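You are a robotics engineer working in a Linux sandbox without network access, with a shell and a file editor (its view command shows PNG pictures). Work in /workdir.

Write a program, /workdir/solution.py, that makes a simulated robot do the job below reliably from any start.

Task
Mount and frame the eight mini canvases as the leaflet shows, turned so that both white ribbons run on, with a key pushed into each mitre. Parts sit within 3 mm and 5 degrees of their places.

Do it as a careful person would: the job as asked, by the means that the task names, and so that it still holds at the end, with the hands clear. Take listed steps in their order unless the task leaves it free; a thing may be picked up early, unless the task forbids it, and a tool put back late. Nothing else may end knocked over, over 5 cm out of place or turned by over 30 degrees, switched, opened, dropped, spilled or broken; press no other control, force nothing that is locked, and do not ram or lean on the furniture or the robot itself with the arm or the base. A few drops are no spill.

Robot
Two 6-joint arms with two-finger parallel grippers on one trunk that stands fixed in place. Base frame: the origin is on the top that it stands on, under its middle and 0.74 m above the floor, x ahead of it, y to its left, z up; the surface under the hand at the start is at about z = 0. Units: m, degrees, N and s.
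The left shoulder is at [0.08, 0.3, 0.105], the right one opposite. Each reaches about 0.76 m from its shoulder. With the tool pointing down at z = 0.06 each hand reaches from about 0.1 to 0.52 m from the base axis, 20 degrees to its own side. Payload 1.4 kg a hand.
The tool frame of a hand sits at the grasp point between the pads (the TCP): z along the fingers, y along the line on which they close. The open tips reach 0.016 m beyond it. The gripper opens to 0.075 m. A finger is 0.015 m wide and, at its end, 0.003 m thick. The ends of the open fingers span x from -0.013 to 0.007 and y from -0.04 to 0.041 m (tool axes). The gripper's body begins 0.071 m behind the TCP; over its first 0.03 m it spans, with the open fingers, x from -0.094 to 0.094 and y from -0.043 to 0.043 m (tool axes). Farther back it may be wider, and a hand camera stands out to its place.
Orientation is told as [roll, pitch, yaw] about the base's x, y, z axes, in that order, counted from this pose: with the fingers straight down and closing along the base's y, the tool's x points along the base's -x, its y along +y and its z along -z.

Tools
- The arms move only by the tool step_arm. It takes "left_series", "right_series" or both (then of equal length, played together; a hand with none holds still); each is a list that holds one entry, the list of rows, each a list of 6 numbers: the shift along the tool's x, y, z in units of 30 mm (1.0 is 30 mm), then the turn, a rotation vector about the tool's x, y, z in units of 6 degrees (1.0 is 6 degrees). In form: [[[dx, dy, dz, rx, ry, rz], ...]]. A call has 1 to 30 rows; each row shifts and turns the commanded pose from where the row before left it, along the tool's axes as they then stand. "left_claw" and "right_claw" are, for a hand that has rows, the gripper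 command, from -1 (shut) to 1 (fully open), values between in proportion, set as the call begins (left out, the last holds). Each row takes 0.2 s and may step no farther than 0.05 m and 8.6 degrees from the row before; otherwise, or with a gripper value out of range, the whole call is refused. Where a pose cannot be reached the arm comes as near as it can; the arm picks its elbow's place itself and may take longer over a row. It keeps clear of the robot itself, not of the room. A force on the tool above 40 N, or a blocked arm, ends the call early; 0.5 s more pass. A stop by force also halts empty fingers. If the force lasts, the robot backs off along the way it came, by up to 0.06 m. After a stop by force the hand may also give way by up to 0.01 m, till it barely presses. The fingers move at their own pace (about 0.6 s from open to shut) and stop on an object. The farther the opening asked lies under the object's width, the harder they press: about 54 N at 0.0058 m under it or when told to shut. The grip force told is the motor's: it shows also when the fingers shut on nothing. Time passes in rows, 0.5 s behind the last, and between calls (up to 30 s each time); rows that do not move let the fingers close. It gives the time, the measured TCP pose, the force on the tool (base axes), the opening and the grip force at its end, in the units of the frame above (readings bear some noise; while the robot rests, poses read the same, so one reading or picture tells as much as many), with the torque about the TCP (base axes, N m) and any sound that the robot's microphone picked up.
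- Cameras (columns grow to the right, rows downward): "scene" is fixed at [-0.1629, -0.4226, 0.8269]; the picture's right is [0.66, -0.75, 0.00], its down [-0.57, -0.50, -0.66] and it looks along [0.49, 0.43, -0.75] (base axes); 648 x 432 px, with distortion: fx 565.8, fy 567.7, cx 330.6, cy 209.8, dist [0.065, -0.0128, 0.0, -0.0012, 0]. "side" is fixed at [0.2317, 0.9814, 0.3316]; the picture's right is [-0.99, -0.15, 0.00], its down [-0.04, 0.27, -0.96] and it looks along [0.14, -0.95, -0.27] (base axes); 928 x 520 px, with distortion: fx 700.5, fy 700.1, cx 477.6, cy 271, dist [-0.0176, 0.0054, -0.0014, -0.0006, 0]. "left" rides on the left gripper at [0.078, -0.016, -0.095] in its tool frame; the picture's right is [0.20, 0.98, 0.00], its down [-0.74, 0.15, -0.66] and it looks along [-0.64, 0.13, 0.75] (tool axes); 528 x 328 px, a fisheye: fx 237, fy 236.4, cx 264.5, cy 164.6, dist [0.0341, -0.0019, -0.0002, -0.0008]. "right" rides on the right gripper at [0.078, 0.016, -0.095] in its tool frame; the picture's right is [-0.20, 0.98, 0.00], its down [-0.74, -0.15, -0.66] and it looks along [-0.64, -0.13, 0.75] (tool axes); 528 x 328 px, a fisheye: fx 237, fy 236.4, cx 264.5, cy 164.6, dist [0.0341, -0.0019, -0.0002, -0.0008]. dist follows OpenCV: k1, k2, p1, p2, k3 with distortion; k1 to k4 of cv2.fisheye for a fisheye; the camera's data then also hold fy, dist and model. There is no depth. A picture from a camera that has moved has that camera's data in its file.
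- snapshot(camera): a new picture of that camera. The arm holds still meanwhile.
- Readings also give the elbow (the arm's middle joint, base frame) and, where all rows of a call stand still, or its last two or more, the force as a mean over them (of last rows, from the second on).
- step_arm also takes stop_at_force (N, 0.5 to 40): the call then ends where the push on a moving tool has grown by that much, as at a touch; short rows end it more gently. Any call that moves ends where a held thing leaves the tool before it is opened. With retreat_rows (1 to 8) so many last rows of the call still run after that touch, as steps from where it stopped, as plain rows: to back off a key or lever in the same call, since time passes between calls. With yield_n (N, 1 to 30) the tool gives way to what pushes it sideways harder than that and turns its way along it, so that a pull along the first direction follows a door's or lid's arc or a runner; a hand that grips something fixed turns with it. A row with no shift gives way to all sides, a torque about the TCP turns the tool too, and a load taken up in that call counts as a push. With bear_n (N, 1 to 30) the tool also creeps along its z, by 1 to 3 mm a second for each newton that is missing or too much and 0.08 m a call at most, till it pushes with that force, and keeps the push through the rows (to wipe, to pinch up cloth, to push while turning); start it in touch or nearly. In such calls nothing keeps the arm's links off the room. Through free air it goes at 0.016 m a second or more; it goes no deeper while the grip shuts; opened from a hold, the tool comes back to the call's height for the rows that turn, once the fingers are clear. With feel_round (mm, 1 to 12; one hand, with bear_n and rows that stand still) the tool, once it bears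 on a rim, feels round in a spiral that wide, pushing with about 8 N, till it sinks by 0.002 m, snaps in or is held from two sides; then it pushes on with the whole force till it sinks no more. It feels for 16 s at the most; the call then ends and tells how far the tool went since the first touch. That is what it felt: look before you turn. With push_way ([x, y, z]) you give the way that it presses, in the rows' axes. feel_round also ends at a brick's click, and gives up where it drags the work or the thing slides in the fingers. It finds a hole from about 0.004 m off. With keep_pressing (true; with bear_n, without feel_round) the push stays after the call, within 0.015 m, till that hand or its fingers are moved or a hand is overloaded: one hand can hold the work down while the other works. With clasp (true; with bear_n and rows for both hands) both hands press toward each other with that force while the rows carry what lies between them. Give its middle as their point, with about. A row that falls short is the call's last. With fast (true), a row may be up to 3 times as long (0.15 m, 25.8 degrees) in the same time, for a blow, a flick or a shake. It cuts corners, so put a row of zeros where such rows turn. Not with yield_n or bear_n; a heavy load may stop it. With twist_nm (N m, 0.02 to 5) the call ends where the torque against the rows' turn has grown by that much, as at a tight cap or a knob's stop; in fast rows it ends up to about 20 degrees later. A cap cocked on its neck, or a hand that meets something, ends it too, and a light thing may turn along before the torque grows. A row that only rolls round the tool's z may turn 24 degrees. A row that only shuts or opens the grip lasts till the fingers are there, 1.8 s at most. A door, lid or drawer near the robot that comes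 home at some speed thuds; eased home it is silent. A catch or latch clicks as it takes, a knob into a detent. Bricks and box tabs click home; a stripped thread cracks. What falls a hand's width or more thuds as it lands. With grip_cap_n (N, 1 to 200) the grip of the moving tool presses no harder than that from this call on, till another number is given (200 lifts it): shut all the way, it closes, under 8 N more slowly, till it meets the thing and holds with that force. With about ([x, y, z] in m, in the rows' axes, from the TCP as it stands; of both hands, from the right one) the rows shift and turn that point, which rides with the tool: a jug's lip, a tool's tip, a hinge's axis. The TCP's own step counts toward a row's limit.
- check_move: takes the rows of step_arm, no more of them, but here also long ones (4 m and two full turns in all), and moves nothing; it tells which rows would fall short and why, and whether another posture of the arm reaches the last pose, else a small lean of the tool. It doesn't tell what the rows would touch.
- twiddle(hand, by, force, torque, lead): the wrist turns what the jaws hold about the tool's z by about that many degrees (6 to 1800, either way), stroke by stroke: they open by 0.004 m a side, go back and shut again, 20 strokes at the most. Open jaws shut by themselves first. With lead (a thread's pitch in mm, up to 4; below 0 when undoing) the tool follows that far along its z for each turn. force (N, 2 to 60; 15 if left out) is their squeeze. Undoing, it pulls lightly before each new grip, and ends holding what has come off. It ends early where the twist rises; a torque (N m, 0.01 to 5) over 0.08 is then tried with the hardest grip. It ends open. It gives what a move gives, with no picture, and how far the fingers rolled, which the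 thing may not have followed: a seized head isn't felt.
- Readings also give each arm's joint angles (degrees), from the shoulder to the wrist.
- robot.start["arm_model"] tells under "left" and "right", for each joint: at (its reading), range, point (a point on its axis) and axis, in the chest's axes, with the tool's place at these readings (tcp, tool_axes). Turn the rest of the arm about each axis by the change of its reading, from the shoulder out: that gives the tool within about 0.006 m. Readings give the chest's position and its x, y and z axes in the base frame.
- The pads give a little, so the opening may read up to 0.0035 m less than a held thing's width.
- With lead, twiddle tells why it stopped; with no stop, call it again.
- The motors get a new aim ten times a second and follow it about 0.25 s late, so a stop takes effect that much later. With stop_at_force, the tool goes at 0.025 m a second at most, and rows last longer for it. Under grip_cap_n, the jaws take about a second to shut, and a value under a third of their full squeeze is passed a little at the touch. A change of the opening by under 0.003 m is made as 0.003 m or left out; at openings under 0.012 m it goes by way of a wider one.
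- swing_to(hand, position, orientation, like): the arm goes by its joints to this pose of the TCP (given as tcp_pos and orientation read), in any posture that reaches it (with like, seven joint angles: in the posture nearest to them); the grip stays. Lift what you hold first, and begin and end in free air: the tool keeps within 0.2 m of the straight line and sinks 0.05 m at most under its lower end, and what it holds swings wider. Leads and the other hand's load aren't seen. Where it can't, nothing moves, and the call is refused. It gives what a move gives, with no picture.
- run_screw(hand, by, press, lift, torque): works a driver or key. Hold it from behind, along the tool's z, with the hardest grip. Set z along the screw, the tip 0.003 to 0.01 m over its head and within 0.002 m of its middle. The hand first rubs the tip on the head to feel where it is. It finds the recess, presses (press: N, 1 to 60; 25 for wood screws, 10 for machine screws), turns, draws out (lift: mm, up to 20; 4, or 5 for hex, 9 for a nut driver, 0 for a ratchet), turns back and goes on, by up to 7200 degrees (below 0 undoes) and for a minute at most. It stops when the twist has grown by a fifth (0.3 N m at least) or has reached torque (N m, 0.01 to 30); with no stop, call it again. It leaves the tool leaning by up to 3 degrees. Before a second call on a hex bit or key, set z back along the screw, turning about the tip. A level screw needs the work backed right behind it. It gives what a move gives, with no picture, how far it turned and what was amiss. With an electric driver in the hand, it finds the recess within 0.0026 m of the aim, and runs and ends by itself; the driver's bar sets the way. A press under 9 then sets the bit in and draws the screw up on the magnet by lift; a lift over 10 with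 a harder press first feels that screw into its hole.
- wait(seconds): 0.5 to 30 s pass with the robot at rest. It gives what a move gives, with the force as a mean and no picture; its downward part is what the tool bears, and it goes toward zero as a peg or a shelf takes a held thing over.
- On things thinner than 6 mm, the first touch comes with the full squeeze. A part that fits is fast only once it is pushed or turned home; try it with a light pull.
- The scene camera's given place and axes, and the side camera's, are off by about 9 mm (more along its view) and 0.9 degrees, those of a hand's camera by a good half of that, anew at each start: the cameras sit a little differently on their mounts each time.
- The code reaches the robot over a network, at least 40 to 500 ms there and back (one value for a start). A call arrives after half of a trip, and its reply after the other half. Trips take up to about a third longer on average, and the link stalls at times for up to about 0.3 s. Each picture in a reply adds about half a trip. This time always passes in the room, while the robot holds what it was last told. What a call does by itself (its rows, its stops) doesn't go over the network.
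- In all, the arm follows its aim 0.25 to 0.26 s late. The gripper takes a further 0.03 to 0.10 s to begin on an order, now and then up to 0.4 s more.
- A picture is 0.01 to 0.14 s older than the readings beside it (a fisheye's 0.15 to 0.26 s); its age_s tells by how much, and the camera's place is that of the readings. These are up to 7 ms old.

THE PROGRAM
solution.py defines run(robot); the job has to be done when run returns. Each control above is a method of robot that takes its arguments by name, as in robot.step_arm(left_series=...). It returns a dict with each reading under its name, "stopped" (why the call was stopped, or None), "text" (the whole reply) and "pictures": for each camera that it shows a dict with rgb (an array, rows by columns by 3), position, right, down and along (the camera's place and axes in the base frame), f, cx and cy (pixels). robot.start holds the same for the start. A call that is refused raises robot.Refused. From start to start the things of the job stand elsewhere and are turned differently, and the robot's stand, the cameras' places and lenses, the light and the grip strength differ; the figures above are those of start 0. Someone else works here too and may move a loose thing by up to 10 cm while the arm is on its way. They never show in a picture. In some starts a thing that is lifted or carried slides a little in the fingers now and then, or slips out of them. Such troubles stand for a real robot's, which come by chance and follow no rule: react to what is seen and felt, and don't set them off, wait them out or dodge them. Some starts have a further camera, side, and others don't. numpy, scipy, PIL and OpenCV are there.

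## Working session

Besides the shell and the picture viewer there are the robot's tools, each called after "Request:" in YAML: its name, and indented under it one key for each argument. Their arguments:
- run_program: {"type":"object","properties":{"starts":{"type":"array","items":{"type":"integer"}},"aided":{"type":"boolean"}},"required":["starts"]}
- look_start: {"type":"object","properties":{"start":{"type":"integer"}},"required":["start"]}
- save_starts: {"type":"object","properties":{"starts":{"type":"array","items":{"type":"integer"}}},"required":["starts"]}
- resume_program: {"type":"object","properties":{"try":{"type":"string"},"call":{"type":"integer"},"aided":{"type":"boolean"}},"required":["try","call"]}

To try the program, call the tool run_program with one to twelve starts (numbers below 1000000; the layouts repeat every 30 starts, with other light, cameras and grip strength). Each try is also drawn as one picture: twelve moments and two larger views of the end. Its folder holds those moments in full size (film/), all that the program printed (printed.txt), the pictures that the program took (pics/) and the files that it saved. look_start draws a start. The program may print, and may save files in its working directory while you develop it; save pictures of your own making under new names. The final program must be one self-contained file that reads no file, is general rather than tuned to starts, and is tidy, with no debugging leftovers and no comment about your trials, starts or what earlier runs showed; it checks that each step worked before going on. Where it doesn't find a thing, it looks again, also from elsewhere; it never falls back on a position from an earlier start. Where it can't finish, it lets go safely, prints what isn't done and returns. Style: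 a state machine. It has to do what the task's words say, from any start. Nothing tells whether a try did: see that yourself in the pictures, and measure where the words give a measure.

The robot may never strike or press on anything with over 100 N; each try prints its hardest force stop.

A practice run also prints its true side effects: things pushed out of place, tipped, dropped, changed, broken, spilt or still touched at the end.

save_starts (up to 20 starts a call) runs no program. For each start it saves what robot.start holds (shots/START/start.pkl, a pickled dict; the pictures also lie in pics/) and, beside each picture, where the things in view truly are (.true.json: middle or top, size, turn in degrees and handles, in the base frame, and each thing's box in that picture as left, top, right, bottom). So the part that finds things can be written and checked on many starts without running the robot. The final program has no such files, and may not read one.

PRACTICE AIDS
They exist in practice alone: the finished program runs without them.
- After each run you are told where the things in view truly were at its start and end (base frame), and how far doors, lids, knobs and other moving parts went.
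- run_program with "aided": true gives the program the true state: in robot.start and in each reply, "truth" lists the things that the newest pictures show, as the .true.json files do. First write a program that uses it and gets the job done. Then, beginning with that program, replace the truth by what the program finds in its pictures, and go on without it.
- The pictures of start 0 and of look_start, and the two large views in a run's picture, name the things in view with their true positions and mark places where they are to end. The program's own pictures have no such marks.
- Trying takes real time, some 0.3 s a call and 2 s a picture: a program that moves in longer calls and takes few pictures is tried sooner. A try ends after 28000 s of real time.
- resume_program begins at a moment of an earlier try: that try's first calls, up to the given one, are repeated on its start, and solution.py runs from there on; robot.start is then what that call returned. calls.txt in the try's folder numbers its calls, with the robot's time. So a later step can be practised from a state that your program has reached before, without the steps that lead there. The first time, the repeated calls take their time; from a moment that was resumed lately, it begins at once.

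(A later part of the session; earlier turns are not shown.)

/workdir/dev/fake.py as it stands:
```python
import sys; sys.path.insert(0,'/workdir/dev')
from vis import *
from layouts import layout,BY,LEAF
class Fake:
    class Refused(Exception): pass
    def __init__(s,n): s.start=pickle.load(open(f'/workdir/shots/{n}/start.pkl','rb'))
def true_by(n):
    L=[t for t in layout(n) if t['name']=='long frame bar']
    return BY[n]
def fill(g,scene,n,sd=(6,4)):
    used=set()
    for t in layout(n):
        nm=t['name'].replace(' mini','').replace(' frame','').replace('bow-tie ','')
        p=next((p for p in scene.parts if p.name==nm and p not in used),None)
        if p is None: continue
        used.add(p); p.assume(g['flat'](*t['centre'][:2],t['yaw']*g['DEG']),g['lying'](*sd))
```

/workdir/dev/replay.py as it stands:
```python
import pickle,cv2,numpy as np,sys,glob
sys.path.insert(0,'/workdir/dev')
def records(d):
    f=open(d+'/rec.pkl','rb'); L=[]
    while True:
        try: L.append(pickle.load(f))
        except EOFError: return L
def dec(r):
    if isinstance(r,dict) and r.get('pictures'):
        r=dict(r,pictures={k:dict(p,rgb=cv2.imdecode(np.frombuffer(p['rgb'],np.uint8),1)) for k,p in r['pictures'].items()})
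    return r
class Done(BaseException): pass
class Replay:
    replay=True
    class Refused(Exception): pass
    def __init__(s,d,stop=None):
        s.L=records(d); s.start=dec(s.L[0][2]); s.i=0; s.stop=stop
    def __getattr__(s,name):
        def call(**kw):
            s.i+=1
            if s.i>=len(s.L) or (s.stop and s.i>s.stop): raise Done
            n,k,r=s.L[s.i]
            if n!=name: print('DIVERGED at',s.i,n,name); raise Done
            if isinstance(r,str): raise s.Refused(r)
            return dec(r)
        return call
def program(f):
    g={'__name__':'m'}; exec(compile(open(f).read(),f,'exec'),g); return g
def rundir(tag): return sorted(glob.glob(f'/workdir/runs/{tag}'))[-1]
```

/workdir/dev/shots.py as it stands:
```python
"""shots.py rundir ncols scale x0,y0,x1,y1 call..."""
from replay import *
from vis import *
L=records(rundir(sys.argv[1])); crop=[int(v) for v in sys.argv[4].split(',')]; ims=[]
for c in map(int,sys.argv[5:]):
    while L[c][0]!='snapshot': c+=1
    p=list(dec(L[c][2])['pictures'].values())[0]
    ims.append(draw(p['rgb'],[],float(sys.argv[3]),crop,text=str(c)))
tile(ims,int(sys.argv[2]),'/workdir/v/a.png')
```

Request:
run_program:
  starts: [181,184,185,186,188,189,190,192,197,203,208,213]

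```text
start 181: the program ran to its end; ended at 875 s after 556 calls; force stops 0; side effects: none; picture: runs/028_start181/film.png
truly, at the start (base frame, m): long frame bar middle [0.469, -0.117, 0.01], turned -90.0 degrees; long frame bar middle [0.517, -0.125, 0.01], turned 90.0 degrees; short frame bar middle [0.232, 0.097, 0.01], turned -7.0 degrees; short frame bar middle [0.277, -0.358, 0.01], turned -166.0 degrees; bow-tie key middle [0.25, 0.187, 0.009], turned 162.0 degrees; bow-tie key middle [0.108, -0.409, 0.009], turned 6.0 degrees; bow-tie key middle [0.395, 0.109, 0.009], turned 82.0 degrees; bow-tie key middle [0.483, -0.445, 0.009], turned 106.0 degrees; purple mini canvas middle [0.449, -0.527, 0.008], turned -59.0 degrees; blue mini canvas middle [0.45, 0.103, 0.008], turned 13.0 degrees; teal mini canvas middle [0.624, -0.472, 0.008], turned -136.0 degrees; green mini canvas middle [0.316, 0.183, 0.008], turned -88.0 degrees; pink mini canvas middle [0.547, 0.18, 0.008], turned 20.0 degrees; red mini canvas middle [0.465, -0.389, 0.008], turned -175.0 degrees; orange mini canvas middle [0.144, 0.173, 0.008], turned -100.0 degrees; yellow mini canvas middle [0.29, -0.492, 0.008], turned 124.0 degrees
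truly, at the end (base frame, m): long frame bar middle [0.237, -0.125, 0.024], turned 90.0 degrees; long frame bar middle [0.402, -0.125, 0.024], turned -90.0 degrees; short frame bar middle [0.319, -0.273, 0.024], turned -180.0 degrees; short frame bar middle [0.319, 0.023, 0.024], turned 0.0 degrees; bow-tie key middle [0.24, 0.019, 0.033], turned -134.0 degrees; bow-tie key middle [0.24, -0.27, 0.033], turned -45.0 degrees; bow-tie key middle [0.399, 0.019, 0.033], turned -45.0 degrees; bow-tie key middle [0.399, -0.27, 0.033], turned 45.0 degrees; purple mini canvas middle [0.352, -0.028, 0.03], turned -90.0 degrees; blue mini canvas middle [0.353, -0.093, 0.03], turned -90.0 degrees; teal mini canvas middle [0.352, -0.157, 0.03], turned -90.0 degrees; green mini canvas middle [0.352, -0.223, 0.03], turned -90.0 degrees; pink mini canvas middle [0.287, -0.027, 0.03], turned -90.0 degrees; red mini canvas middle [0.287, -0.092, 0.03], turned -90.0 degrees; orange mini canvas middle [0.287, -0.158, 0.03], turned -90.0 degrees; yellow mini canvas middle [0.287, -0.222, 0.03], turned -90.0 degrees
All canvases, bars and keys are in place.

start 184: the program ran to its end; ended at 889 s after 565 calls; force stops 0; side effects: none; picture: runs/028_start184/film.png
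truly, at the start (base frame, m): long frame bar middle [0.46, -0.007, 0.01], turned -90.0 degrees; long frame bar middle [0.506, 0.115, 0.01], turned 89.0 degrees; short frame bar middle [0.249, 0.29, 0.01], turned -5.0 degrees; short frame bar middle [0.33, -0.154, 0.01], turned -164.0 degrees; bow-tie key middle [0.255, 0.359, 0.009], turned -131.0 degrees; bow-tie key middle [0.048, -0.084, 0.009], turned 132.0 degrees; bow-tie key middle [0.381, 0.291, 0.009], turned -74.0 degrees; bow-tie key middle [0.574, -0.263, 0.009], turned -152.0 degrees; purple mini canvas middle [0.299, -0.255, 0.008], turned 169.0 degrees; blue mini canvas middle [0.56, 0.415, 0.008], turned 148.0 degrees; teal mini canvas middle [0.47, -0.224, 0.008], turned 78.0 degrees; green mini canvas middle [0.109, 0.078, 0.008], turned 35.0 degrees; pink mini canvas middle [0.445, 0.342, 0.008], turned 120.0 degrees; red mini canvas middle [0.272, -0.339, 0.008], turned -73.0 degrees; orange mini canvas middle [0.131, 0.425, 0.008], turned -86.0 degrees; yellow mini canvas middle [0.142, -0.078, 0.008], turned 107.0 degrees
truly, at the end (base frame, m): long frame bar middle [0.237, 0.075, 0.024], turned 90.0 degrees; long frame bar middle [0.403, 0.075, 0.024], turned -90.0 degrees; short frame bar middle [0.319, 0.223, 0.024], turned 0.0 degrees; short frame bar middle [0.32, -0.073, 0.024], turned 180.0 degrees; bow-tie key middle [0.24, 0.22, 0.033], turned -135.0 degrees; bow-tie key middle [0.241, -0.069, 0.033], turned 135.0 degrees; bow-tie key middle [0.398, 0.22, 0.033], turned -45.0 degrees; bow-tie key middle [0.4, -0.07, 0.033], turned -135.0 degrees; purple mini canvas middle [0.353, 0.172, 0.03], turned -90.0 degrees; blue mini canvas middle [0.352, 0.108, 0.03], turned -90.0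 degrees; teal mini canvas middle [0.353, 0.043, 0.03], turned -90.0 degrees; green mini canvas middle [0.352, -0.022, 0.03], turned -90.0 degrees; pink mini canvas middle [0.287, 0.172, 0.03], turned -90.0 degrees; red mini canvas middle [0.287, 0.107, 0.03], turned -90.0 degrees; orange mini canvas middle [0.287, 0.043, 0.03], turned -91.0 degrees; yellow mini canvas middle [0.287, -0.022, 0.03], turned -90.0 degrees
The step 'bring' was cut short: Interrupted('stopped in row 5 (right hand): the held thing left the tool; the commanded pose is now the measured one')
All canvases, bars and keys are in place.

start 185: the program ran to its end; ended at 470 s after 235 calls; force stops 0; side effects: none; picture: runs/028_start185/film.png
truly, at the start (base frame, m): long frame bar middle [0.464, -0.331, 0.01], turned -91.0 degrees; long frame bar middle [0.51, -0.291, 0.01], turned 90.0 degrees; short frame bar middle [0.167, -0.054, 0.01], turned -11.0 degrees; short frame bar middle [0.322, -0.588, 0.01], turned 174.0 degrees; bow-tie key middle [0.125, -0.137, 0.009], turned -71.0 degrees; bow-tie key middle [0.078, -0.54, 0.009], turned -111.0 degrees; bow-tie key middle [0.294, -0.124, 0.009], turned 77.0 degrees; bow-tie key middle [0.125, -0.348, 0.009], turned 119.0 degrees; purple mini canvas middle [0.469, -0.603, 0.008], turned 64.0 degrees; blue mini canvas middle [0.423, -0.019, 0.008], turned -88.0 degrees; teal mini canvas middle [0.407, -0.705, 0.008], turned 176.0 degrees; green mini canvas middle [0.132, -0.203, 0.008], turned 51.0 degrees; pink mini canvas middle [0.395, -0.1, 0.008], turned -99.0 degrees; red mini canvas middle [0.245, -0.689, 0.008], turned -68.0 degrees; orange mini canvas middle [0.5, -0.064, 0.008], turned 48.0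 degrees; yellow mini canvas middle [0.038, -0.46, 0.008], turned 145.0 degrees
truly, at the end (base frame, m): long frame bar middle [0.464, -0.331, 0.01], turned -91.0 degrees; long frame bar middle [0.51, -0.291, 0.01], turned 90.0 degrees; short frame bar middle [0.167, -0.054, 0.01], turned -11.0 degrees; short frame bar middle [0.322, -0.588, 0.01], turned 174.0 degrees; bow-tie key middle [0.125, -0.137, 0.009], turned -71.0 degrees; bow-tie key middle [0.078, -0.54, 0.009], turned -111.0 degrees; bow-tie key middle [0.294, -0.124, 0.009], turned 77.0 degrees; bow-tie key middle [0.125, -0.348, 0.009], turned 119.0 degrees; purple mini canvas middle [0.352, -0.227, 0.03], turned -90.0 degrees; blue mini canvas middle [0.352, -0.292, 0.03], turned -90.0 degrees; teal mini canvas middle [0.353, -0.358, 0.03], turned -90.0 degrees; green mini canvas middle [0.352, -0.422, 0.03], turned -90.0 degrees; pink mini canvas middle [0.287, -0.228, 0.03], turned -90.0 degrees; red mini canvas middle [0.287, -0.293, 0.03], turned -90.0 degrees; orange mini canvas middle [0.287, -0.357, 0.03], turned -90.0 degrees; yellow mini canvas middle [0.063, -0.388, 0.008], turned 143.0 degrees
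Not done: yellow canvas, long bar, long bar, short bar, short bar, key, key, key, key

start 186: the program ran to its end; ended at 874 s after 533 calls; force stops 0; side effects: none; picture: runs/028_start186/film.png
truly, at the start (base frame, m): long frame bar middle [0.465, -0.025, 0.01], turned -90.0 degrees; long frame bar middle [0.517, -0.031, 0.01], turned 88.0 degrees; short frame bar middle [0.322, 0.186, 0.01], turned 1.0 degrees; short frame bar middle [0.594, -0.381, 0.01], turned -23.0 degrees; bow-tie key middle [0.473, 0.26, 0.009], turned 122.0 degrees; bow-tie key middle [0.444, -0.274, 0.009], turned -2.0 degrees; bow-tie key middle [0.509, 0.307, 0.009], turned -79.0 degrees; bow-tie key middle [0.429, -0.355, 0.009], turned 61.0 degrees; purple mini canvas middle [0.099, 0.013, 0.008], turned -35.0 degrees; blue mini canvas middle [0.491, 0.19, 0.008], turned -31.0 degrees; teal mini canvas middle [0.357, -0.354, 0.008], turned 97.0 degrees; green mini canvas middle [0.285, 0.263, 0.008], turned -72.0 degrees; pink mini canvas middle [0.492, 0.385, 0.008], turned 101.0 degrees; red mini canvas middle [0.214, -0.408, 0.008], turned 161.0 degrees; orange mini canvas middle [0.146, 0.18, 0.008], turned 119.0 degrees; yellow mini canvas middle [0.158, -0.196, 0.008], turned 113.0 degrees
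truly, at the end (base frame, m): long frame bar middle [0.402, -0.025, 0.024], turned -90.0 degrees; long frame bar middle [0.237, -0.025, 0.024], turned 90.0 degrees; short frame bar middle [0.32, 0.123, 0.024], turned 0.0 degrees; short frame bar middle [0.32, -0.173, 0.024], turned -179.0 degrees; bow-tie key middle [0.399, 0.12, 0.033], turned -45.0 degrees; bow-tie key middle [0.24, -0.17, 0.033], turned 135.0 degrees; bow-tie key middle [0.24, 0.119, 0.033], turned -135.0 degrees; bow-tie key middle [0.399, -0.169, 0.033], turned 45.0 degrees; purple mini canvas middle [0.352, 0.072, 0.03], turned -90.0 degrees; blue mini canvas middle [0.352, 0.008, 0.03], turned -90.0 degrees; teal mini canvas middle [0.352, -0.058, 0.03], turned -90.0 degrees; green mini canvas middle [0.352, -0.123, 0.03], turned -90.0 degrees; pink mini canvas middle [0.287, 0.073, 0.03], turned -90.0 degrees; red mini canvas middle [0.287, 0.007, 0.03], turned -90.0 degrees; orange mini canvas middle [0.288, -0.058, 0.03], turned -90.0 degrees; yellow mini canvas middle [0.288, -0.122, 0.03], turned -90.0 degrees
All canvases, bars and keys are in place.

start 188: the program ran to its end; ended at 729 s after 508 calls; force stops 0; side effects: none; picture: runs/028_start188/film.png
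truly, at the start (base frame, m): long frame bar middle [0.466, -0.117, 0.01], turned -93.0 degrees; long frame bar middle [0.517, -0.125, 0.01], turned 90.0 degrees; short frame bar middle [0.199, 0.091, 0.01], turned -4.0 degrees; short frame bar middle [0.247, -0.332, 0.01], turned -178.0 degrees; bow-tie key middle [0.394, 0.086, 0.009], turned 123.0 degrees; bow-tie key middle [0.298, -0.505, 0.009], turned -86.0 degrees; bow-tie key middle [0.46, 0.224, 0.009], turned 66.0 degrees; bow-tie key middle [0.445, -0.482, 0.009], turned 152.0 degrees; purple mini canvas middle [0.347, -0.436, 0.008], turned -22.0 degrees; blue mini canvas middle [0.481, 0.142, 0.008], turned -88.0 degrees; teal mini canvas middle [0.487, -0.406, 0.008], turned -42.0 degrees; green mini canvas middle [0.207, 0.166, 0.008], turned 54.0 degrees; pink mini canvas middle [0.603, 0.168, 0.008], turned -7.0 degrees; red mini canvas middle [0.393, -0.353, 0.008], turned -160.0 degrees; orange mini canvas middle [0.307, 0.171, 0.008], turned -23.0 degrees; yellow mini canvas middle [0.133, -0.439, 0.008], turned -95.0 degrees
truly, at the end (base frame, m): long frame bar middle [0.402, -0.125, 0.024], turned -90.0 degrees; long frame bar middle [0.238, -0.125, 0.024], turned 90.0 degrees; short frame bar middle [0.32, 0.023, 0.024], turned 0.0 degrees; short frame bar middle [0.32, -0.273, 0.024], turned -180.0 degrees; bow-tie key middle [0.24, 0.02, 0.033], turned -135.0 degrees; bow-tie key middle [0.241, -0.27, 0.033], turned -45.0 degrees; bow-tie key middle [0.399, 0.02, 0.033], turned -45.0 degrees; bow-tie key middle [0.399, -0.269, 0.033], turned 45.0 degrees; purple mini canvas middle [0.352, -0.028, 0.03], turned -90.0 degrees; blue mini canvas middle [0.352, -0.092, 0.03], turned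 -90.0 degrees; teal mini canvas middle [0.352, -0.158, 0.03], turned -90.0 degrees; green mini canvas middle [0.352, -0.223, 0.03], turned -89.0 degrees; pink mini canvas middle [0.288, -0.028, 0.03], turned -90.0 degrees; red mini canvas middle [0.287, -0.092, 0.03], turned -90.0 degrees; orange mini canvas middle [0.288, -0.158, 0.03], turned -90.0 degrees; yellow mini canvas middle [0.287, -0.222, 0.03], turned -90.0 degrees
All canvases, bars and keys are in place.

start 189: the program ran to its end; ended at 772 s after 480 calls; force stops 0; side effects: none; picture: runs/028_start189/film.png
truly, at the start (base frame, m): long frame bar middle [0.471, -0.08, 0.01], turned -91.0 degrees; long frame bar middle [0.519, -0.012, 0.01], turned 90.0 degrees; short frame bar middle [0.307, 0.184, 0.01], turned 0.0 degrees; short frame bar middle [0.252, -0.332, 0.01], turned 68.0 degrees; bow-tie key middle [0.444, 0.164, 0.009], turned 112.0 degrees; bow-tie key middle [0.375, -0.302, 0.009], turned 128.0 degrees; bow-tie key middle [0.563, 0.343, 0.009], turned -94.0 degrees; bow-tie key middle [0.427, -0.328, 0.009], turned -88.0 degrees; purple mini canvas middle [0.112, -0.159, 0.008], turned 172.0 degrees; blue mini canvas middle [0.346, 0.251, 0.008], turned -71.0 degrees; teal mini canvas middle [0.605, -0.366, 0.008], turned -154.0 degrees; green mini canvas middle [0.134, 0.092, 0.008], turned 111.0 degrees; pink mini canvas middle [0.489, 0.237, 0.008], turned -2.0 degrees; red mini canvas middle [0.344, -0.393, 0.008], turned 171.0 degrees; orange mini canvas middle [0.219, 0.273, 0.008], turned -131.0 degrees; yellow mini canvas middle [0.145, -0.053, 0.008], turned 43.0 degrees
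truly, at the end (base frame, m): long frame bar middle [0.402, -0.025, 0.024], turned -90.0 degrees; long frame bar middle [0.237, -0.025, 0.024], turned 90.0 degrees; short frame bar middle [0.32, 0.123, 0.024], turned 0.0 degrees; short frame bar middle [0.32, -0.172, 0.024], turned -180.0 degrees; bow-tie key middle [0.24, 0.119, 0.033], turned 45.0 degrees; bow-tie key middle [0.241, -0.169, 0.033], turned 136.0 degrees; bow-tie key middle [0.399, 0.12, 0.033], turned -45.0 degrees; bow-tie key middle [0.399, -0.169, 0.033], turned -135.0 degrees; purple mini canvas middle [0.352, 0.072, 0.03], turned -90.0 degrees; blue mini canvas middle [0.352, 0.007, 0.03], turned -90.0 degrees; teal mini canvas middle [0.352, -0.057, 0.03], turned -90.0 degrees; green mini canvas middle [0.352, -0.122, 0.03], turned -90.0 degrees; pink mini canvas middle [0.287, 0.072, 0.03], turned -90.0 degrees; red mini canvas middle [0.288, 0.008, 0.03], turned -90.0 degrees; orange mini canvas middle [0.288, -0.058, 0.03], turned -90.0 degrees; yellow mini canvas middle [0.287, -0.122, 0.03], turned -90.0 degrees
All canvases, bars and keys are in place.

start 190: the program ran to its end; ended at 799 s after 497 calls; force stops 0; side effects: none; picture: runs/028_start190/film.png
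truly, at the start (base frame, m): long frame bar middle [0.471, -0.022, 0.01], turned -92.0 degrees; long frame bar middle [0.517, -0.025, 0.01], turned 90.0 degrees; short frame bar middle [0.338, 0.203, 0.01], turned 1.0 degrees; short frame bar middle [0.417, -0.342, 0.01], turned 86.0 degrees; bow-tie key middle [0.515, 0.291, 0.009], turned 151.0 degrees; bow-tie key middle [0.531, -0.346, 0.009], turned 163.0 degrees; bow-tie key middle [0.153, 0.146, 0.009], turned 114.0 degrees; bow-tie key middle [0.304, -0.374, 0.009], turned 77.0 degrees; purple mini canvas middle [0.29, -0.254, 0.008], turned -100.0 degrees; blue mini canvas middle [0.452, 0.268, 0.008], turned 175.0 degrees; teal mini canvas middle [0.486, -0.241, 0.008], turned -9.0 degrees; green mini canvas middle [0.067, 0.144, 0.008], turned -119.0 degrees; pink mini canvas middle [0.496, 0.192, 0.008], turned 73.0 degrees; red mini canvas middle [0.246, -0.419, 0.008], turned 107.0 degrees; yellow mini canvas middle [0.109, -0.027, 0.008], turned -132.0 degrees; knurled nut middle [0.405, 0.348, 0.02], turned -90.0 degrees
truly, at the end (base frame, m): long frame bar middle [0.403, -0.025, 0.024], turned -90.0 degrees; long frame bar middle [0.237, -0.025, 0.024], turned 90.0 degrees; short frame bar middle [0.32, 0.123, 0.024], turned 0.0 degrees; short frame bar middle [0.32, -0.172, 0.024], turned 180.0 degrees; bow-tie key middle [0.4, 0.12, 0.033], turned 135.0 degrees; bow-tie key middle [0.399, -0.17, 0.033], turned 45.0 degrees; bow-tie key middle [0.24, 0.12, 0.033], turned 45.0 degrees; bow-tie key middle [0.24, -0.169, 0.033], turned 135.0 degrees; purple mini canvas middle [0.352, 0.072, 0.03], turned -90.0 degrees; blue mini canvas middle [0.352, 0.008, 0.03], turned -90.0 degrees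; teal mini canvas middle [0.352, -0.058, 0.03], turned -90.0 degrees; green mini canvas middle [0.352, -0.123, 0.03], turned -90.0 degrees; pink mini canvas middle [0.287, 0.073, 0.03], turned -90.0 degrees; red mini canvas middle [0.287, 0.007, 0.03], turned -90.0 degrees; orange mini canvas middle [0.288, -0.057, 0.03], turned -90.0 degrees; yellow mini canvas middle [0.287, -0.123, 0.03], turned -90.0 degrees
The step 'descend' was cut short: Interrupted('the arm fell short or lost its load')
All canvases, bars and keys are in place.

start 192: the program ran to its end; ended at 1069 s after 660 calls; force stops 0; side effects: none; picture: runs/028_start192/film.png
truly, at the start (base frame, m): long frame bar middle [0.466, -0.074, 0.01], turned -87.0 degrees; long frame bar middle [0.517, 0.025, 0.01], turned 90.0 degrees; short frame bar middle [0.331, 0.228, 0.01], turned 0.0 degrees; short frame bar middle [0.332, -0.19, 0.01], turned -179.0 degrees; bow-tie key middle [0.367, 0.341, 0.009], turned -12.0 degrees; bow-tie key middle [0.302, -0.288, 0.009], turned 117.0 degrees; bow-tie key middle [0.432, 0.297, 0.009], turned -46.0 degrees; bow-tie key middle [0.403, -0.238, 0.009], turned 169.0 degrees; purple mini canvas middle [0.435, -0.307, 0.008], turned 157.0 degrees; blue mini canvas middle [0.239, 0.291, 0.008], turned -13.0 degrees; teal mini canvas middle [0.569, -0.304, 0.008], turned 17.0 degrees; green mini canvas middle [0.132, 0.192, 0.008], turned -136.0 degrees; pink mini canvas middle [0.511, 0.304, 0.008], turned -170.0 degrees; red mini canvas middle [0.137, -0.097, 0.008], turned -116.0 degrees; orange mini canvas middle [0.485, 0.403, 0.008], turned 110.0 degrees; yellow mini canvas middle [0.165, -0.178, 0.008], turned 100.0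 degrees
truly, at the end (base frame, m): long frame bar middle [0.237, 0.025, 0.024], turned 90.0 degrees; long frame bar middle [0.402, 0.025, 0.024], turned -90.0 degrees; short frame bar middle [0.319, 0.173, 0.024], turned 0.0 degrees; short frame bar middle [0.32, -0.123, 0.024], turned 180.0 degrees; bow-tie key middle [0.239, 0.17, 0.033], turned 45.0 degrees; bow-tie key middle [0.24, -0.119, 0.033], turned 135.0 degrees; bow-tie key middle [0.399, 0.169, 0.033], turned -45.0 degrees; bow-tie key middle [0.399, -0.12, 0.033], turned 44.0 degrees; purple mini canvas middle [0.351, 0.123, 0.03], turned -90.0 degrees; blue mini canvas middle [0.352, 0.058, 0.03], turned -90.0 degrees; teal mini canvas middle [0.352, -0.007, 0.03], turned -90.0 degrees; green mini canvas middle [0.352, -0.072, 0.03], turned -90.0 degrees; pink mini canvas middle [0.287, 0.123, 0.03], turned -90.0 degrees; red mini canvas middle [0.287, 0.057, 0.03], turned -90.0 degrees; orange mini canvas middle [0.287, -0.007, 0.03], turned -90.0 degrees; yellow mini canvas middle [0.287, -0.072, 0.03], turned -90.0 degrees
The step 'bring' was cut short: Interrupted('stopped in row 8 (left hand): the held thing left the tool; the commanded pose is now the measured one')
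All canvases, bars and keys are in place.

start 197: the program ran to its end; ended at 805 s after 492 calls; force stops 0; side effects: none; picture: runs/028_start197/film.png
truly, at the start (base frame, m): long frame bar middle [0.471, -0.253, 0.01], turned -90.0 degrees; long frame bar middle [0.517, -0.27, 0.01], turned 89.0 degrees; short frame bar middle [0.303, -0.016, 0.01], turned 1.0 degrees; short frame bar middle [0.215, -0.432, 0.01], turned 169.0 degrees; bow-tie key middle [0.428, 0.002, 0.009], turned -85.0 degrees; bow-tie key middle [0.456, -0.475, 0.009], turned -119.0 degrees; bow-tie key middle [0.139, -0.009, 0.009], turned 34.0 degrees; bow-tie key middle [0.573, -0.537, 0.009], turned -23.0 degrees; purple mini canvas middle [0.143, -0.221, 0.008], turned -111.0 degrees; blue mini canvas middle [0.36, 0.062, 0.008], turned -74.0 degrees; teal mini canvas middle [0.371, -0.619, 0.008], turned 168.0 degrees; green mini canvas middle [0.487, 0.152, 0.008], turned -28.0 degrees; pink mini canvas middle [0.511, 0.063, 0.008], turned 146.0 degrees; red mini canvas middle [0.22, -0.623, 0.008], turned -42.0 degrees; orange mini canvas middle [0.137, -0.087, 0.008], turned 78.0 degrees; yellow mini canvas middle [0.188, -0.523, 0.008], turned -75.0 degrees
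truly, at the end (base frame, m): long frame bar middle [0.237, -0.225, 0.024], turned 90.0 degrees; long frame bar middle [0.403, -0.225, 0.024], turned -90.0 degrees; short frame bar middle [0.32, -0.078, 0.024], turned 0.0 degrees; short frame bar middle [0.32, -0.372, 0.024], turned -180.0 degrees; bow-tie key middle [0.399, -0.081, 0.033], turned -43.0 degrees; bow-tie key middle [0.24, -0.37, 0.033], turned -45.0 degrees; bow-tie key middle [0.24, -0.081, 0.033], turned -135.0 degrees; bow-tie key middle [0.4, -0.369, 0.033], turned -136.0 degrees; purple mini canvas middle [0.352, -0.128, 0.03], turned -90.0 degrees; blue mini canvas middle [0.352, -0.193, 0.03], turned -90.0 degrees; teal mini canvas middle [0.352, -0.257, 0.03], turned -90.0 degrees; green mini canvas middle [0.352, -0.323, 0.03], turned -90.0 degrees; pink mini canvas middle [0.287, -0.128, 0.03], turned -90.0 degrees; red mini canvas middle [0.287, -0.193, 0.03], turned -90.0 degrees; orange mini canvas middle [0.288, -0.257, 0.03], turned -90.0 degrees; yellow mini canvas middle [0.287, -0.323, 0.03], turned -90.0 degrees
All canvases, bars and keys are in place.

start 203: the program ran to its end; ended at 935 s after 553 calls; force stops 0; side effects: none; picture: runs/028_start203/film.png
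truly, at the start (base frame, m): long frame bar middle [0.425, 0.15, 0.01], turned -90.0 degrees; long frame bar middle [0.467, 0.125, 0.01], turned 90.0 degrees; short frame bar middle [0.259, 0.339, 0.01], turned 2.0 degrees; short frame bar middle [0.293, -0.1, 0.01], turned -178.0 degrees; bow-tie key middle [0.478, 0.388, 0.009], turned -107.0 degrees; bow-tie key middle [0.437, -0.12, 0.009], turned -162.0 degrees; bow-tie key middle [0.413, 0.536, 0.009], turned 137.0 degrees; bow-tie key middle [0.112, -0.019, 0.009], turned -63.0 degrees; purple mini canvas middle [0.289, -0.17, 0.008], turned 136.0 degrees; blue mini canvas middle [0.262, 0.408, 0.008], turned -144.0 degrees; teal mini canvas middle [0.537, -0.169, 0.008], turned -133.0 degrees; green mini canvas middle [0.143, 0.414, 0.008], turned 1.0 degrees; pink mini canvas middle [0.378, 0.413, 0.008], turned -135.0 degrees; red mini canvas middle [0.316, -0.282, 0.008], turned -95.0 degrees; orange mini canvas middle [-0.003, 0.199, 0.008], turned -3.0 degrees; yellow mini canvas middle [0.176, -0.234, 0.008], turned 109.0 degrees
truly, at the end (base frame, m): long frame bar middle [0.352, 0.125, 0.024], turned -90.0 degrees; long frame bar middle [0.187, 0.125, 0.024], turned 90.0 degrees; short frame bar middle [0.27, 0.273, 0.024], turned 0.0 degrees; short frame bar middle [0.27, -0.022, 0.024], turned -180.0 degrees; bow-tie key middle [0.189, 0.27, 0.033], turned 45.0 degrees; bow-tie key middle [0.19, -0.019, 0.033], turned -45.0 degrees; bow-tie key middle [0.349, -0.019, 0.033], turned 45.0 degrees; bow-tie key middle [0.349, 0.27, 0.033], turned -44.0 degrees; purple mini canvas middle [0.303, 0.222, 0.03], turned -90.0 degrees; blue mini canvas middle [0.302, 0.158, 0.03], turned -90.0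 degrees; teal mini canvas middle [0.303, 0.092, 0.03], turned -90.0 degrees; green mini canvas middle [0.302, 0.028, 0.03], turned -90.0 degrees; pink mini canvas middle [0.237, 0.222, 0.03], turned -90.0 degrees; red mini canvas middle [0.237, 0.158, 0.03], turned -90.0 degrees; orange mini canvas middle [0.237, 0.093, 0.03], turned -90.0 degrees; yellow mini canvas middle [0.237, 0.028, 0.03], turned -90.0 degrees
The step 'bring' was cut short: Interrupted('stopped in row 14 (left hand): the held thing left the tool; the commanded pose is now the measured one')
All canvases, bars and keys are in place.

start 208: the program ran to its end; ended at 1003 s after 523 calls; force stops 0; side effects: none; picture: runs/028_start208/film.png
truly, at the start (base frame, m): long frame bar middle [0.461, -0.035, 0.01], turned -92.0 degrees; long frame bar middle [0.52, 0.013, 0.01], turned 90.0 degrees; short frame bar middle [0.31, 0.193, 0.01], turned 1.0 degrees; short frame bar middle [0.314, -0.242, 0.01], turned -177.0 degrees; bow-tie key middle [0.083, 0.026, 0.009], turned -132.0 degrees; bow-tie key middle [0.586, -0.316, 0.009], turned -23.0 degrees; bow-tie key middle [0.546, 0.331, 0.009], turned -125.0 degrees; bow-tie key middle [0.506, -0.365, 0.009], turned 4.0 degrees; purple mini canvas middle [0.208, -0.389, 0.008], turned -81.0 degrees; blue mini canvas middle [0.436, 0.279, 0.008], turned -175.0 degrees; teal mini canvas middle [0.269, -0.315, 0.008], turned 170.0 degrees; green mini canvas middle [0.157, 0.221, 0.008], turned 39.0 degrees; pink mini canvas middle [0.624, 0.313, 0.008], turned -170.0 degrees; red mini canvas middle [0.467, -0.261, 0.008], turned -85.0 degrees; orange mini canvas middle [0.236, 0.268, 0.008], turned 83.0 degrees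; yellow mini canvas middle [0.421, -0.415, 0.008], turned -36.0 degrees
truly, at the end (base frame, m): long frame bar middle [0.402, -0.025, 0.024], turned -90.0 degrees; long frame bar middle [0.237, -0.025, 0.024], turned 90.0 degrees; short frame bar middle [0.32, 0.122, 0.024], turned 0.0 degrees; short frame bar middle [0.32, -0.173, 0.024], turned 180.0 degrees; bow-tie key middle [0.399, 0.12, 0.033], turned 135.0 degrees; bow-tie key middle [0.4, -0.17, 0.033], turned -135.0 degrees; bow-tie key middle [0.24, 0.119, 0.033], turned -135.0 degrees; bow-tie key middle [0.24, -0.17, 0.033], turned -45.0 degrees; purple mini canvas middle [0.352, 0.073, 0.03], turned -90.0 degrees; blue mini canvas middle [0.352, 0.007, 0.03], turned -90.0 degrees; teal mini canvas middle [0.353, -0.058, 0.03], turned -90.0 degrees; green mini canvas middle [0.352, -0.123, 0.03], turned -90.0 degrees; pink mini canvas middle [0.287, 0.073, 0.03], turned -90.0 degrees; red mini canvas middle [0.287, 0.007, 0.03], turned -90.0 degrees; orange mini canvas middle [0.287, -0.058, 0.03], turned -90.0 degrees; yellow mini canvas middle [0.287, -0.123, 0.03], turned -90.0 degrees
All canvases, bars and keys are in place.

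start 213: the program ran to its end; ended at 872 s after 519 calls; force stops 0; side effects: none; picture: runs/028_start213/film.png
truly, at the start (base frame, m): long frame bar middle [0.465, 0.175, 0.01], turned -90.0 degrees; long frame bar middle [0.509, 0.161, 0.01], turned 90.0 degrees; short frame bar middle [0.341, 0.38, 0.01], turned -3.0 degrees; short frame bar middle [0.154, 0.185, 0.01], turned -95.0 degrees; bow-tie key middle [0.576, 0.416, 0.009], turned -74.0 degrees; bow-tie key middle [0.415, -0.129, 0.009], turned -9.0 degrees; bow-tie key middle [0.527, 0.445, 0.009], turned -17.0 degrees; bow-tie key middle [0.454, -0.199, 0.009], turned 96.0 degrees; purple mini canvas middle [0.345, -0.076, 0.008], turned 117.0 degrees; blue mini canvas middle [0.653, 0.403, 0.008], turned -133.0 degrees; teal mini canvas middle [0.488, -0.084, 0.008], turned 173.0 degrees; green mini canvas middle [0.131, 0.441, 0.008], turned -59.0 degrees; pink mini canvas middle [0.366, 0.453, 0.008], turned 114.0 degrees; red mini canvas middle [0.114, 0.021, 0.008], turned -106.0 degrees; orange mini canvas middle [0.263, 0.451, 0.008], turned -111.0 degrees; yellow mini canvas middle [0.34, -0.186, 0.008], turned 168.0 degrees
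truly, at the end (base frame, m): long frame bar middle [0.237, 0.175, 0.024], turned 90.0 degrees; long frame bar middle [0.402, 0.175, 0.024], turned -90.0 degrees; short frame bar middle [0.32, 0.028, 0.024], turned -180.0 degrees; short frame bar middle [0.32, 0.323, 0.024], turned 0.0 degrees; bow-tie key middle [0.4, 0.319, 0.033], turned -45.0 degrees; bow-tie key middle [0.241, 0.03, 0.033], turned -45.0 degrees; bow-tie key middle [0.399, 0.03, 0.033], turned -136.0 degrees; bow-tie key middle [0.24, 0.32, 0.033], turned -135.0 degrees; purple mini canvas middle [0.352, 0.272, 0.03], turned -90.0 degrees; blue mini canvas middle [0.353, 0.208, 0.03], turned -90.0 degrees; teal mini canvas middle [0.353, 0.142, 0.03], turned -91.0 degrees; green mini canvas middle [0.352, 0.077, 0.03], turned -90.0 degrees; pink mini canvas middle [0.288, 0.273, 0.03], turned -90.0 degrees; red mini canvas middle [0.287, 0.208, 0.03], turned -90.0 degrees; orange mini canvas middle [0.287, 0.143, 0.03], turned -90.0 degrees; yellow mini canvas middle [0.287, 0.077, 0.03], turned -90.0 degrees
All canvases, bars and keys are in place.
```

```bash
cd /workdir; grep -n -i "yell" runs/028_start185/out.txt | cut -c1-200 | head -30; tail -32 runs/028_start185/out.txt | cut -c1-160; grep -E "!!|LOST|examine ->|descend -> search|grip -> choose" runs/028_*/out.txt | grep -v start185 | cut -c10-200
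```

```text
11:[13 32s] search -> search missing purp,blue,teal,red ,yell,long,long,shor,key 
13:[15 38s] search -> search missing blue,teal,red ,yell,long,long,shor,key 
15:[17 42s]    found yellow canvas (0.039 -0.458 -0.001 y145 t0) 
34:[41 111s] choose -> approach yellow canvas (0.039 -0.459 -0.001 y145 t0) right cost 0.01 pitch 0 seat (0.289 -0.421 0.022 y-90 t0) sb0 
35:[45 122s]    LOST yellow canvas False
37:[47 126s]    found yellow canvas (0.065 -0.387 -0.000 y143 t0) 
125:[226 440s]    LOST yellow canvas False
127:[228 446s]    found yellow canvas (0.064 -0.387 0.000 y143 t0) fallen roll 0
129:[228 446s]    LOST yellow canvas False
131:[230 451s]    found yellow canvas (0.064 -0.387 -0.000 y144 t0) fallen roll 0
133:[230 451s]    LOST yellow canvas False
135:[232 456s]    found yellow canvas (0.064 -0.387 0.000 y144 t0) fallen roll 0
137:[232 456s]    LOST yellow canvas False
139:[234 462s]    found yellow canvas (0.066 -0.388 0.002 y142 t3) fallen roll 0
[197 387s] press -> release [ 0.04 -0.23 -0.36  0.03 -0.18  0.11] m0 n0 [-0.5 -1.   4.6] 
[200 391s] release -> choose [-0.11 -0.19 -0.35 -0.10 -0.03  0.09] m0 n0 [ 0.4  0.4 -3. ] 
[200 391s] choose -> approach green canvas (0.133 -0.202 0.000 y51 t0) right cost 1.44 pitch 20 STAGE (0.165 -0.408 0.003 y4 t0) sb0 
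[205 404s] approach -> descend [ -2.73  -1.95 -50.55  -0.18  -0.02   0.86] 
[209 409s] descend -> grip [ 0.92  1.28  0.10  0.19 -0.02 -0.19] 
[210 412s] grip -> lift 0.0496 
[212 415s] lift -> bring  
[214 422s]    MOVED green canvas held [  1.82  -0.53  24.26   0.59 159.92   2.60]
[214 422s] bring -> bring green canvas (0.160 -0.407 0.042 y-19 t2) right cost 0.82 pitch 20 STAGE (0.165 -0.408 0.003 y4 t0) sb0 
[216 426s] bring -> aim green canvas (0.354 -0.424 0.061 y-90 t0) right cost 0.08 pitch 20 seat (0.354 -0.421 0.022 y-90 t0) sb0 
[221 433s] aim -> ease_in [-0.79 -0.90  5.55 -0.44  1.57  0.03] m0 n0 [-2.5  0.2  2.5] 
[221 433s] ease_in -> press [-0.79 -0.90  5.55 -0.44  1.57  0.03] m0 n0 [-2.5  0.2  2.5] 
[223 436s]    push [ 0.  0. -3.] [ 0.06 -0.50 -0.60  0.32  0.31 -0.31] [ 2.3 -4.2  1. ]
[223 436s] press -> release [ 0.06 -0.50 -0.60  0.32  0.31 -0.31] m0 n0 [ 2.3 -4.2  1. ] 
[226 440s] release -> choose [-0.19 -0.38 -0.59  0.19  0.47 -0.17] m0 n0 [ 0.5 -0.6 -2.4] 
[226 440s]    LOST yellow canvas False
[226 440s] choose -> search  
[228 446s]    found yellow canvas (0.064 -0.387 0.000 y143 t0) fallen roll 0
[228 446s] search -> search missing  
[228 446s]    LOST yellow canvas False
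[228 446s] choose -> search  
[230 451s]    found yellow canvas (0.064 -0.387 -0.000 y144 t0) fallen roll 0
[230 451s] search -> search missing  
[230 451s]    LOST yellow canvas False
[230 451s] choose -> search  
[232 456s]    found yellow canvas (0.064 -0.387 0.000 y144 t0) fallen roll 0
[232 456s] search -> search missing  
[232 456s]    LOST yellow canvas False
[232 456s] choose -> search  
[234 462s]    found yellow canvas (0.066 -0.388 0.002 y142 t3) fallen roll 0
[234 462s] search -> search missing  
[234 462s] choose -> None  
start181/out.txt:[315 519s]    LOST short bar False
start181/out.txt:[457 730s] descend -> search [ -0.49   1.81 -49.05   0.28   0.08  -0.23] 
start184/out.txt:[319 526s] !! bring Interrupted stopped in row 5 (right hand): the held thing left the tool; the commanded pose is now the measured one
start184/out.txt:[321 527s]    LOST long bar True
start184/out.txt:[517 806s]    LOST key False
start186/out.txt:[465 778s] descend -> search [ -0.41  -0.97 -57.04   0.67  -0.74   0.24] 
start188/out.txt:[434 627s]    LOST key False
start188/out.txt:[435 630s] descend -> search  
start190/out.txt:[211 380s] !! descend Interrupted the arm fell short or lost its load
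start192/out.txt:[335 543s] !! bring Interrupted stopped in row 8 (left hand): the held thing left the tool; the commanded pose is now the measured one
start192/out.txt:[337 544s]    LOST long bar True
start192/out.txt:[351 574s] examine -> choose  
start192/out.txt:[353 578s] examine -> choose  
start192/out.txt:[355 582s] examine -> choose  
start192/out.txt:[357 586s] examine -> choose  
start192/out.txt:[360 591s]    LOST long bar False
start192/out.txt:[382 644s] examine -> choose  
start192/out.txt:[385 652s] examine -> choose  
start192/out.txt:[387 655s] examine -> choose  
start192/out.txt:[389 658s] examine -> choose  
start192/out.txt:[393 672s]    LOST long bar False
start192/out.txt:[397 682s] examine -> choose  
start192/out.txt:[401 694s] examine -> choose  
start192/out.txt:[403 698s] examine -> choose  
start192/out.txt:[405 701s] examine -> choose  
start192/out.txt:[408 714s]    LOST long bar False
start192/out.txt:[414 731s] examine -> choose  
start192/out.txt:[416 735s] examine -> choose  
start192/out.txt:[418 740s] examine -> choose  
start192/out.txt:[420 744s] examine -> choose  
start192/out.txt:[423 751s]    LOST long bar False
start203/out.txt:[282 531s] !! bring Interrupted stopped in row 14 (left hand): the held thing left the tool; the commanded pose is now the measured one
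start203/out.txt:[284 533s]    LOST orange canvas True
```

```bash
cd /workdir && cat dev/feas.py
```

```text
from fake import *
import time
g=load(); globals().update(g)
for s in (map(int,sys.argv[1:]) if sys.argv[1:] else range(30)):
    R=Fake(s); j=Job(R); sc=j.scene; sc.board.assume(flat(.271 if s==23 else .321,BY[s],0),lying(10,1)); sc.leaflet_places=(LEAF.get(s,0)+np.array([-3,3]))*MM; fill(g,sc,s); o=[]; t=time.time()
    for a in sc.arms: a.state[3]=float(os.environ.get('D4',0))*DEG; a.state[6]=float(os.environ.get('D4',0))*3.9*MM
    if s==1: sc.parts[2].assume(flat(.624,-.472,-136*DEG),lying(1,1))
    j.survey=sv=Survey.__new__(Survey); sv.scene=sc; sv.map=grid(np.arange(-0.05, 0.75, CELL), np.arange(-0.9, 0.9, CELL)); sv.bare=sv.map[...,1]<BY[s]+.6
    if s==27: sc.parts[15].assume(flat(.642,-.225,158*DEG),lying(1,1))
    for kind in ('canvas','short bar','long bar','key'):
        todo=[p for p in sc.parts if p.kind==kind and p.pose is not None]
        o+=['?']*sum(p.kind==kind and p.pose is None for p in sc.parts)
        while todo:
            p=min(todo,key=lambda p:Planner(sc,p,sc.free_seats(p)).direct().cost); c=j.plan(p)
            if not np.isfinite(c.cost) or p.detours>3: o.append('XX'+p.name[:3]); c=c._replace(seat=sc.free_seats(p)[0])
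            else:
                pit=np.degrees(np.arccos(np.clip(-c.grip[2,2],-1,1))); o.append('%s%s%.1f'%('*' if c.seat is None else '',c.arm.name[0],c.cost)+('/%d'%round(pit) if pit>1 else '')+('L%d'%round(np.degrees(np.arcsin(c.grip[2,1]))) if abs(c.grip[2,1])>.01 else ''))
            if c.seat is None: p.pose=shift(z=-SPOT_HEIGHT)@c.goal; p.detours+=1
            else: p.seat=c.seat; p.pose=sc.board.pose@p.seat; todo.remove(p)
        o.append('|')
    print(s,BY[s],' '.join(o),'%.0fs'%(time.time()-t),flush=True)
```

```bash
cd /workdir/dev && export OMP_NUM_THREADS=1 OPENBLAS_NUM_THREADS=1 && python shots.py 028_start185 2 1.2 0,0,528,328 45 47 228 232
```

```text
(no output)
```

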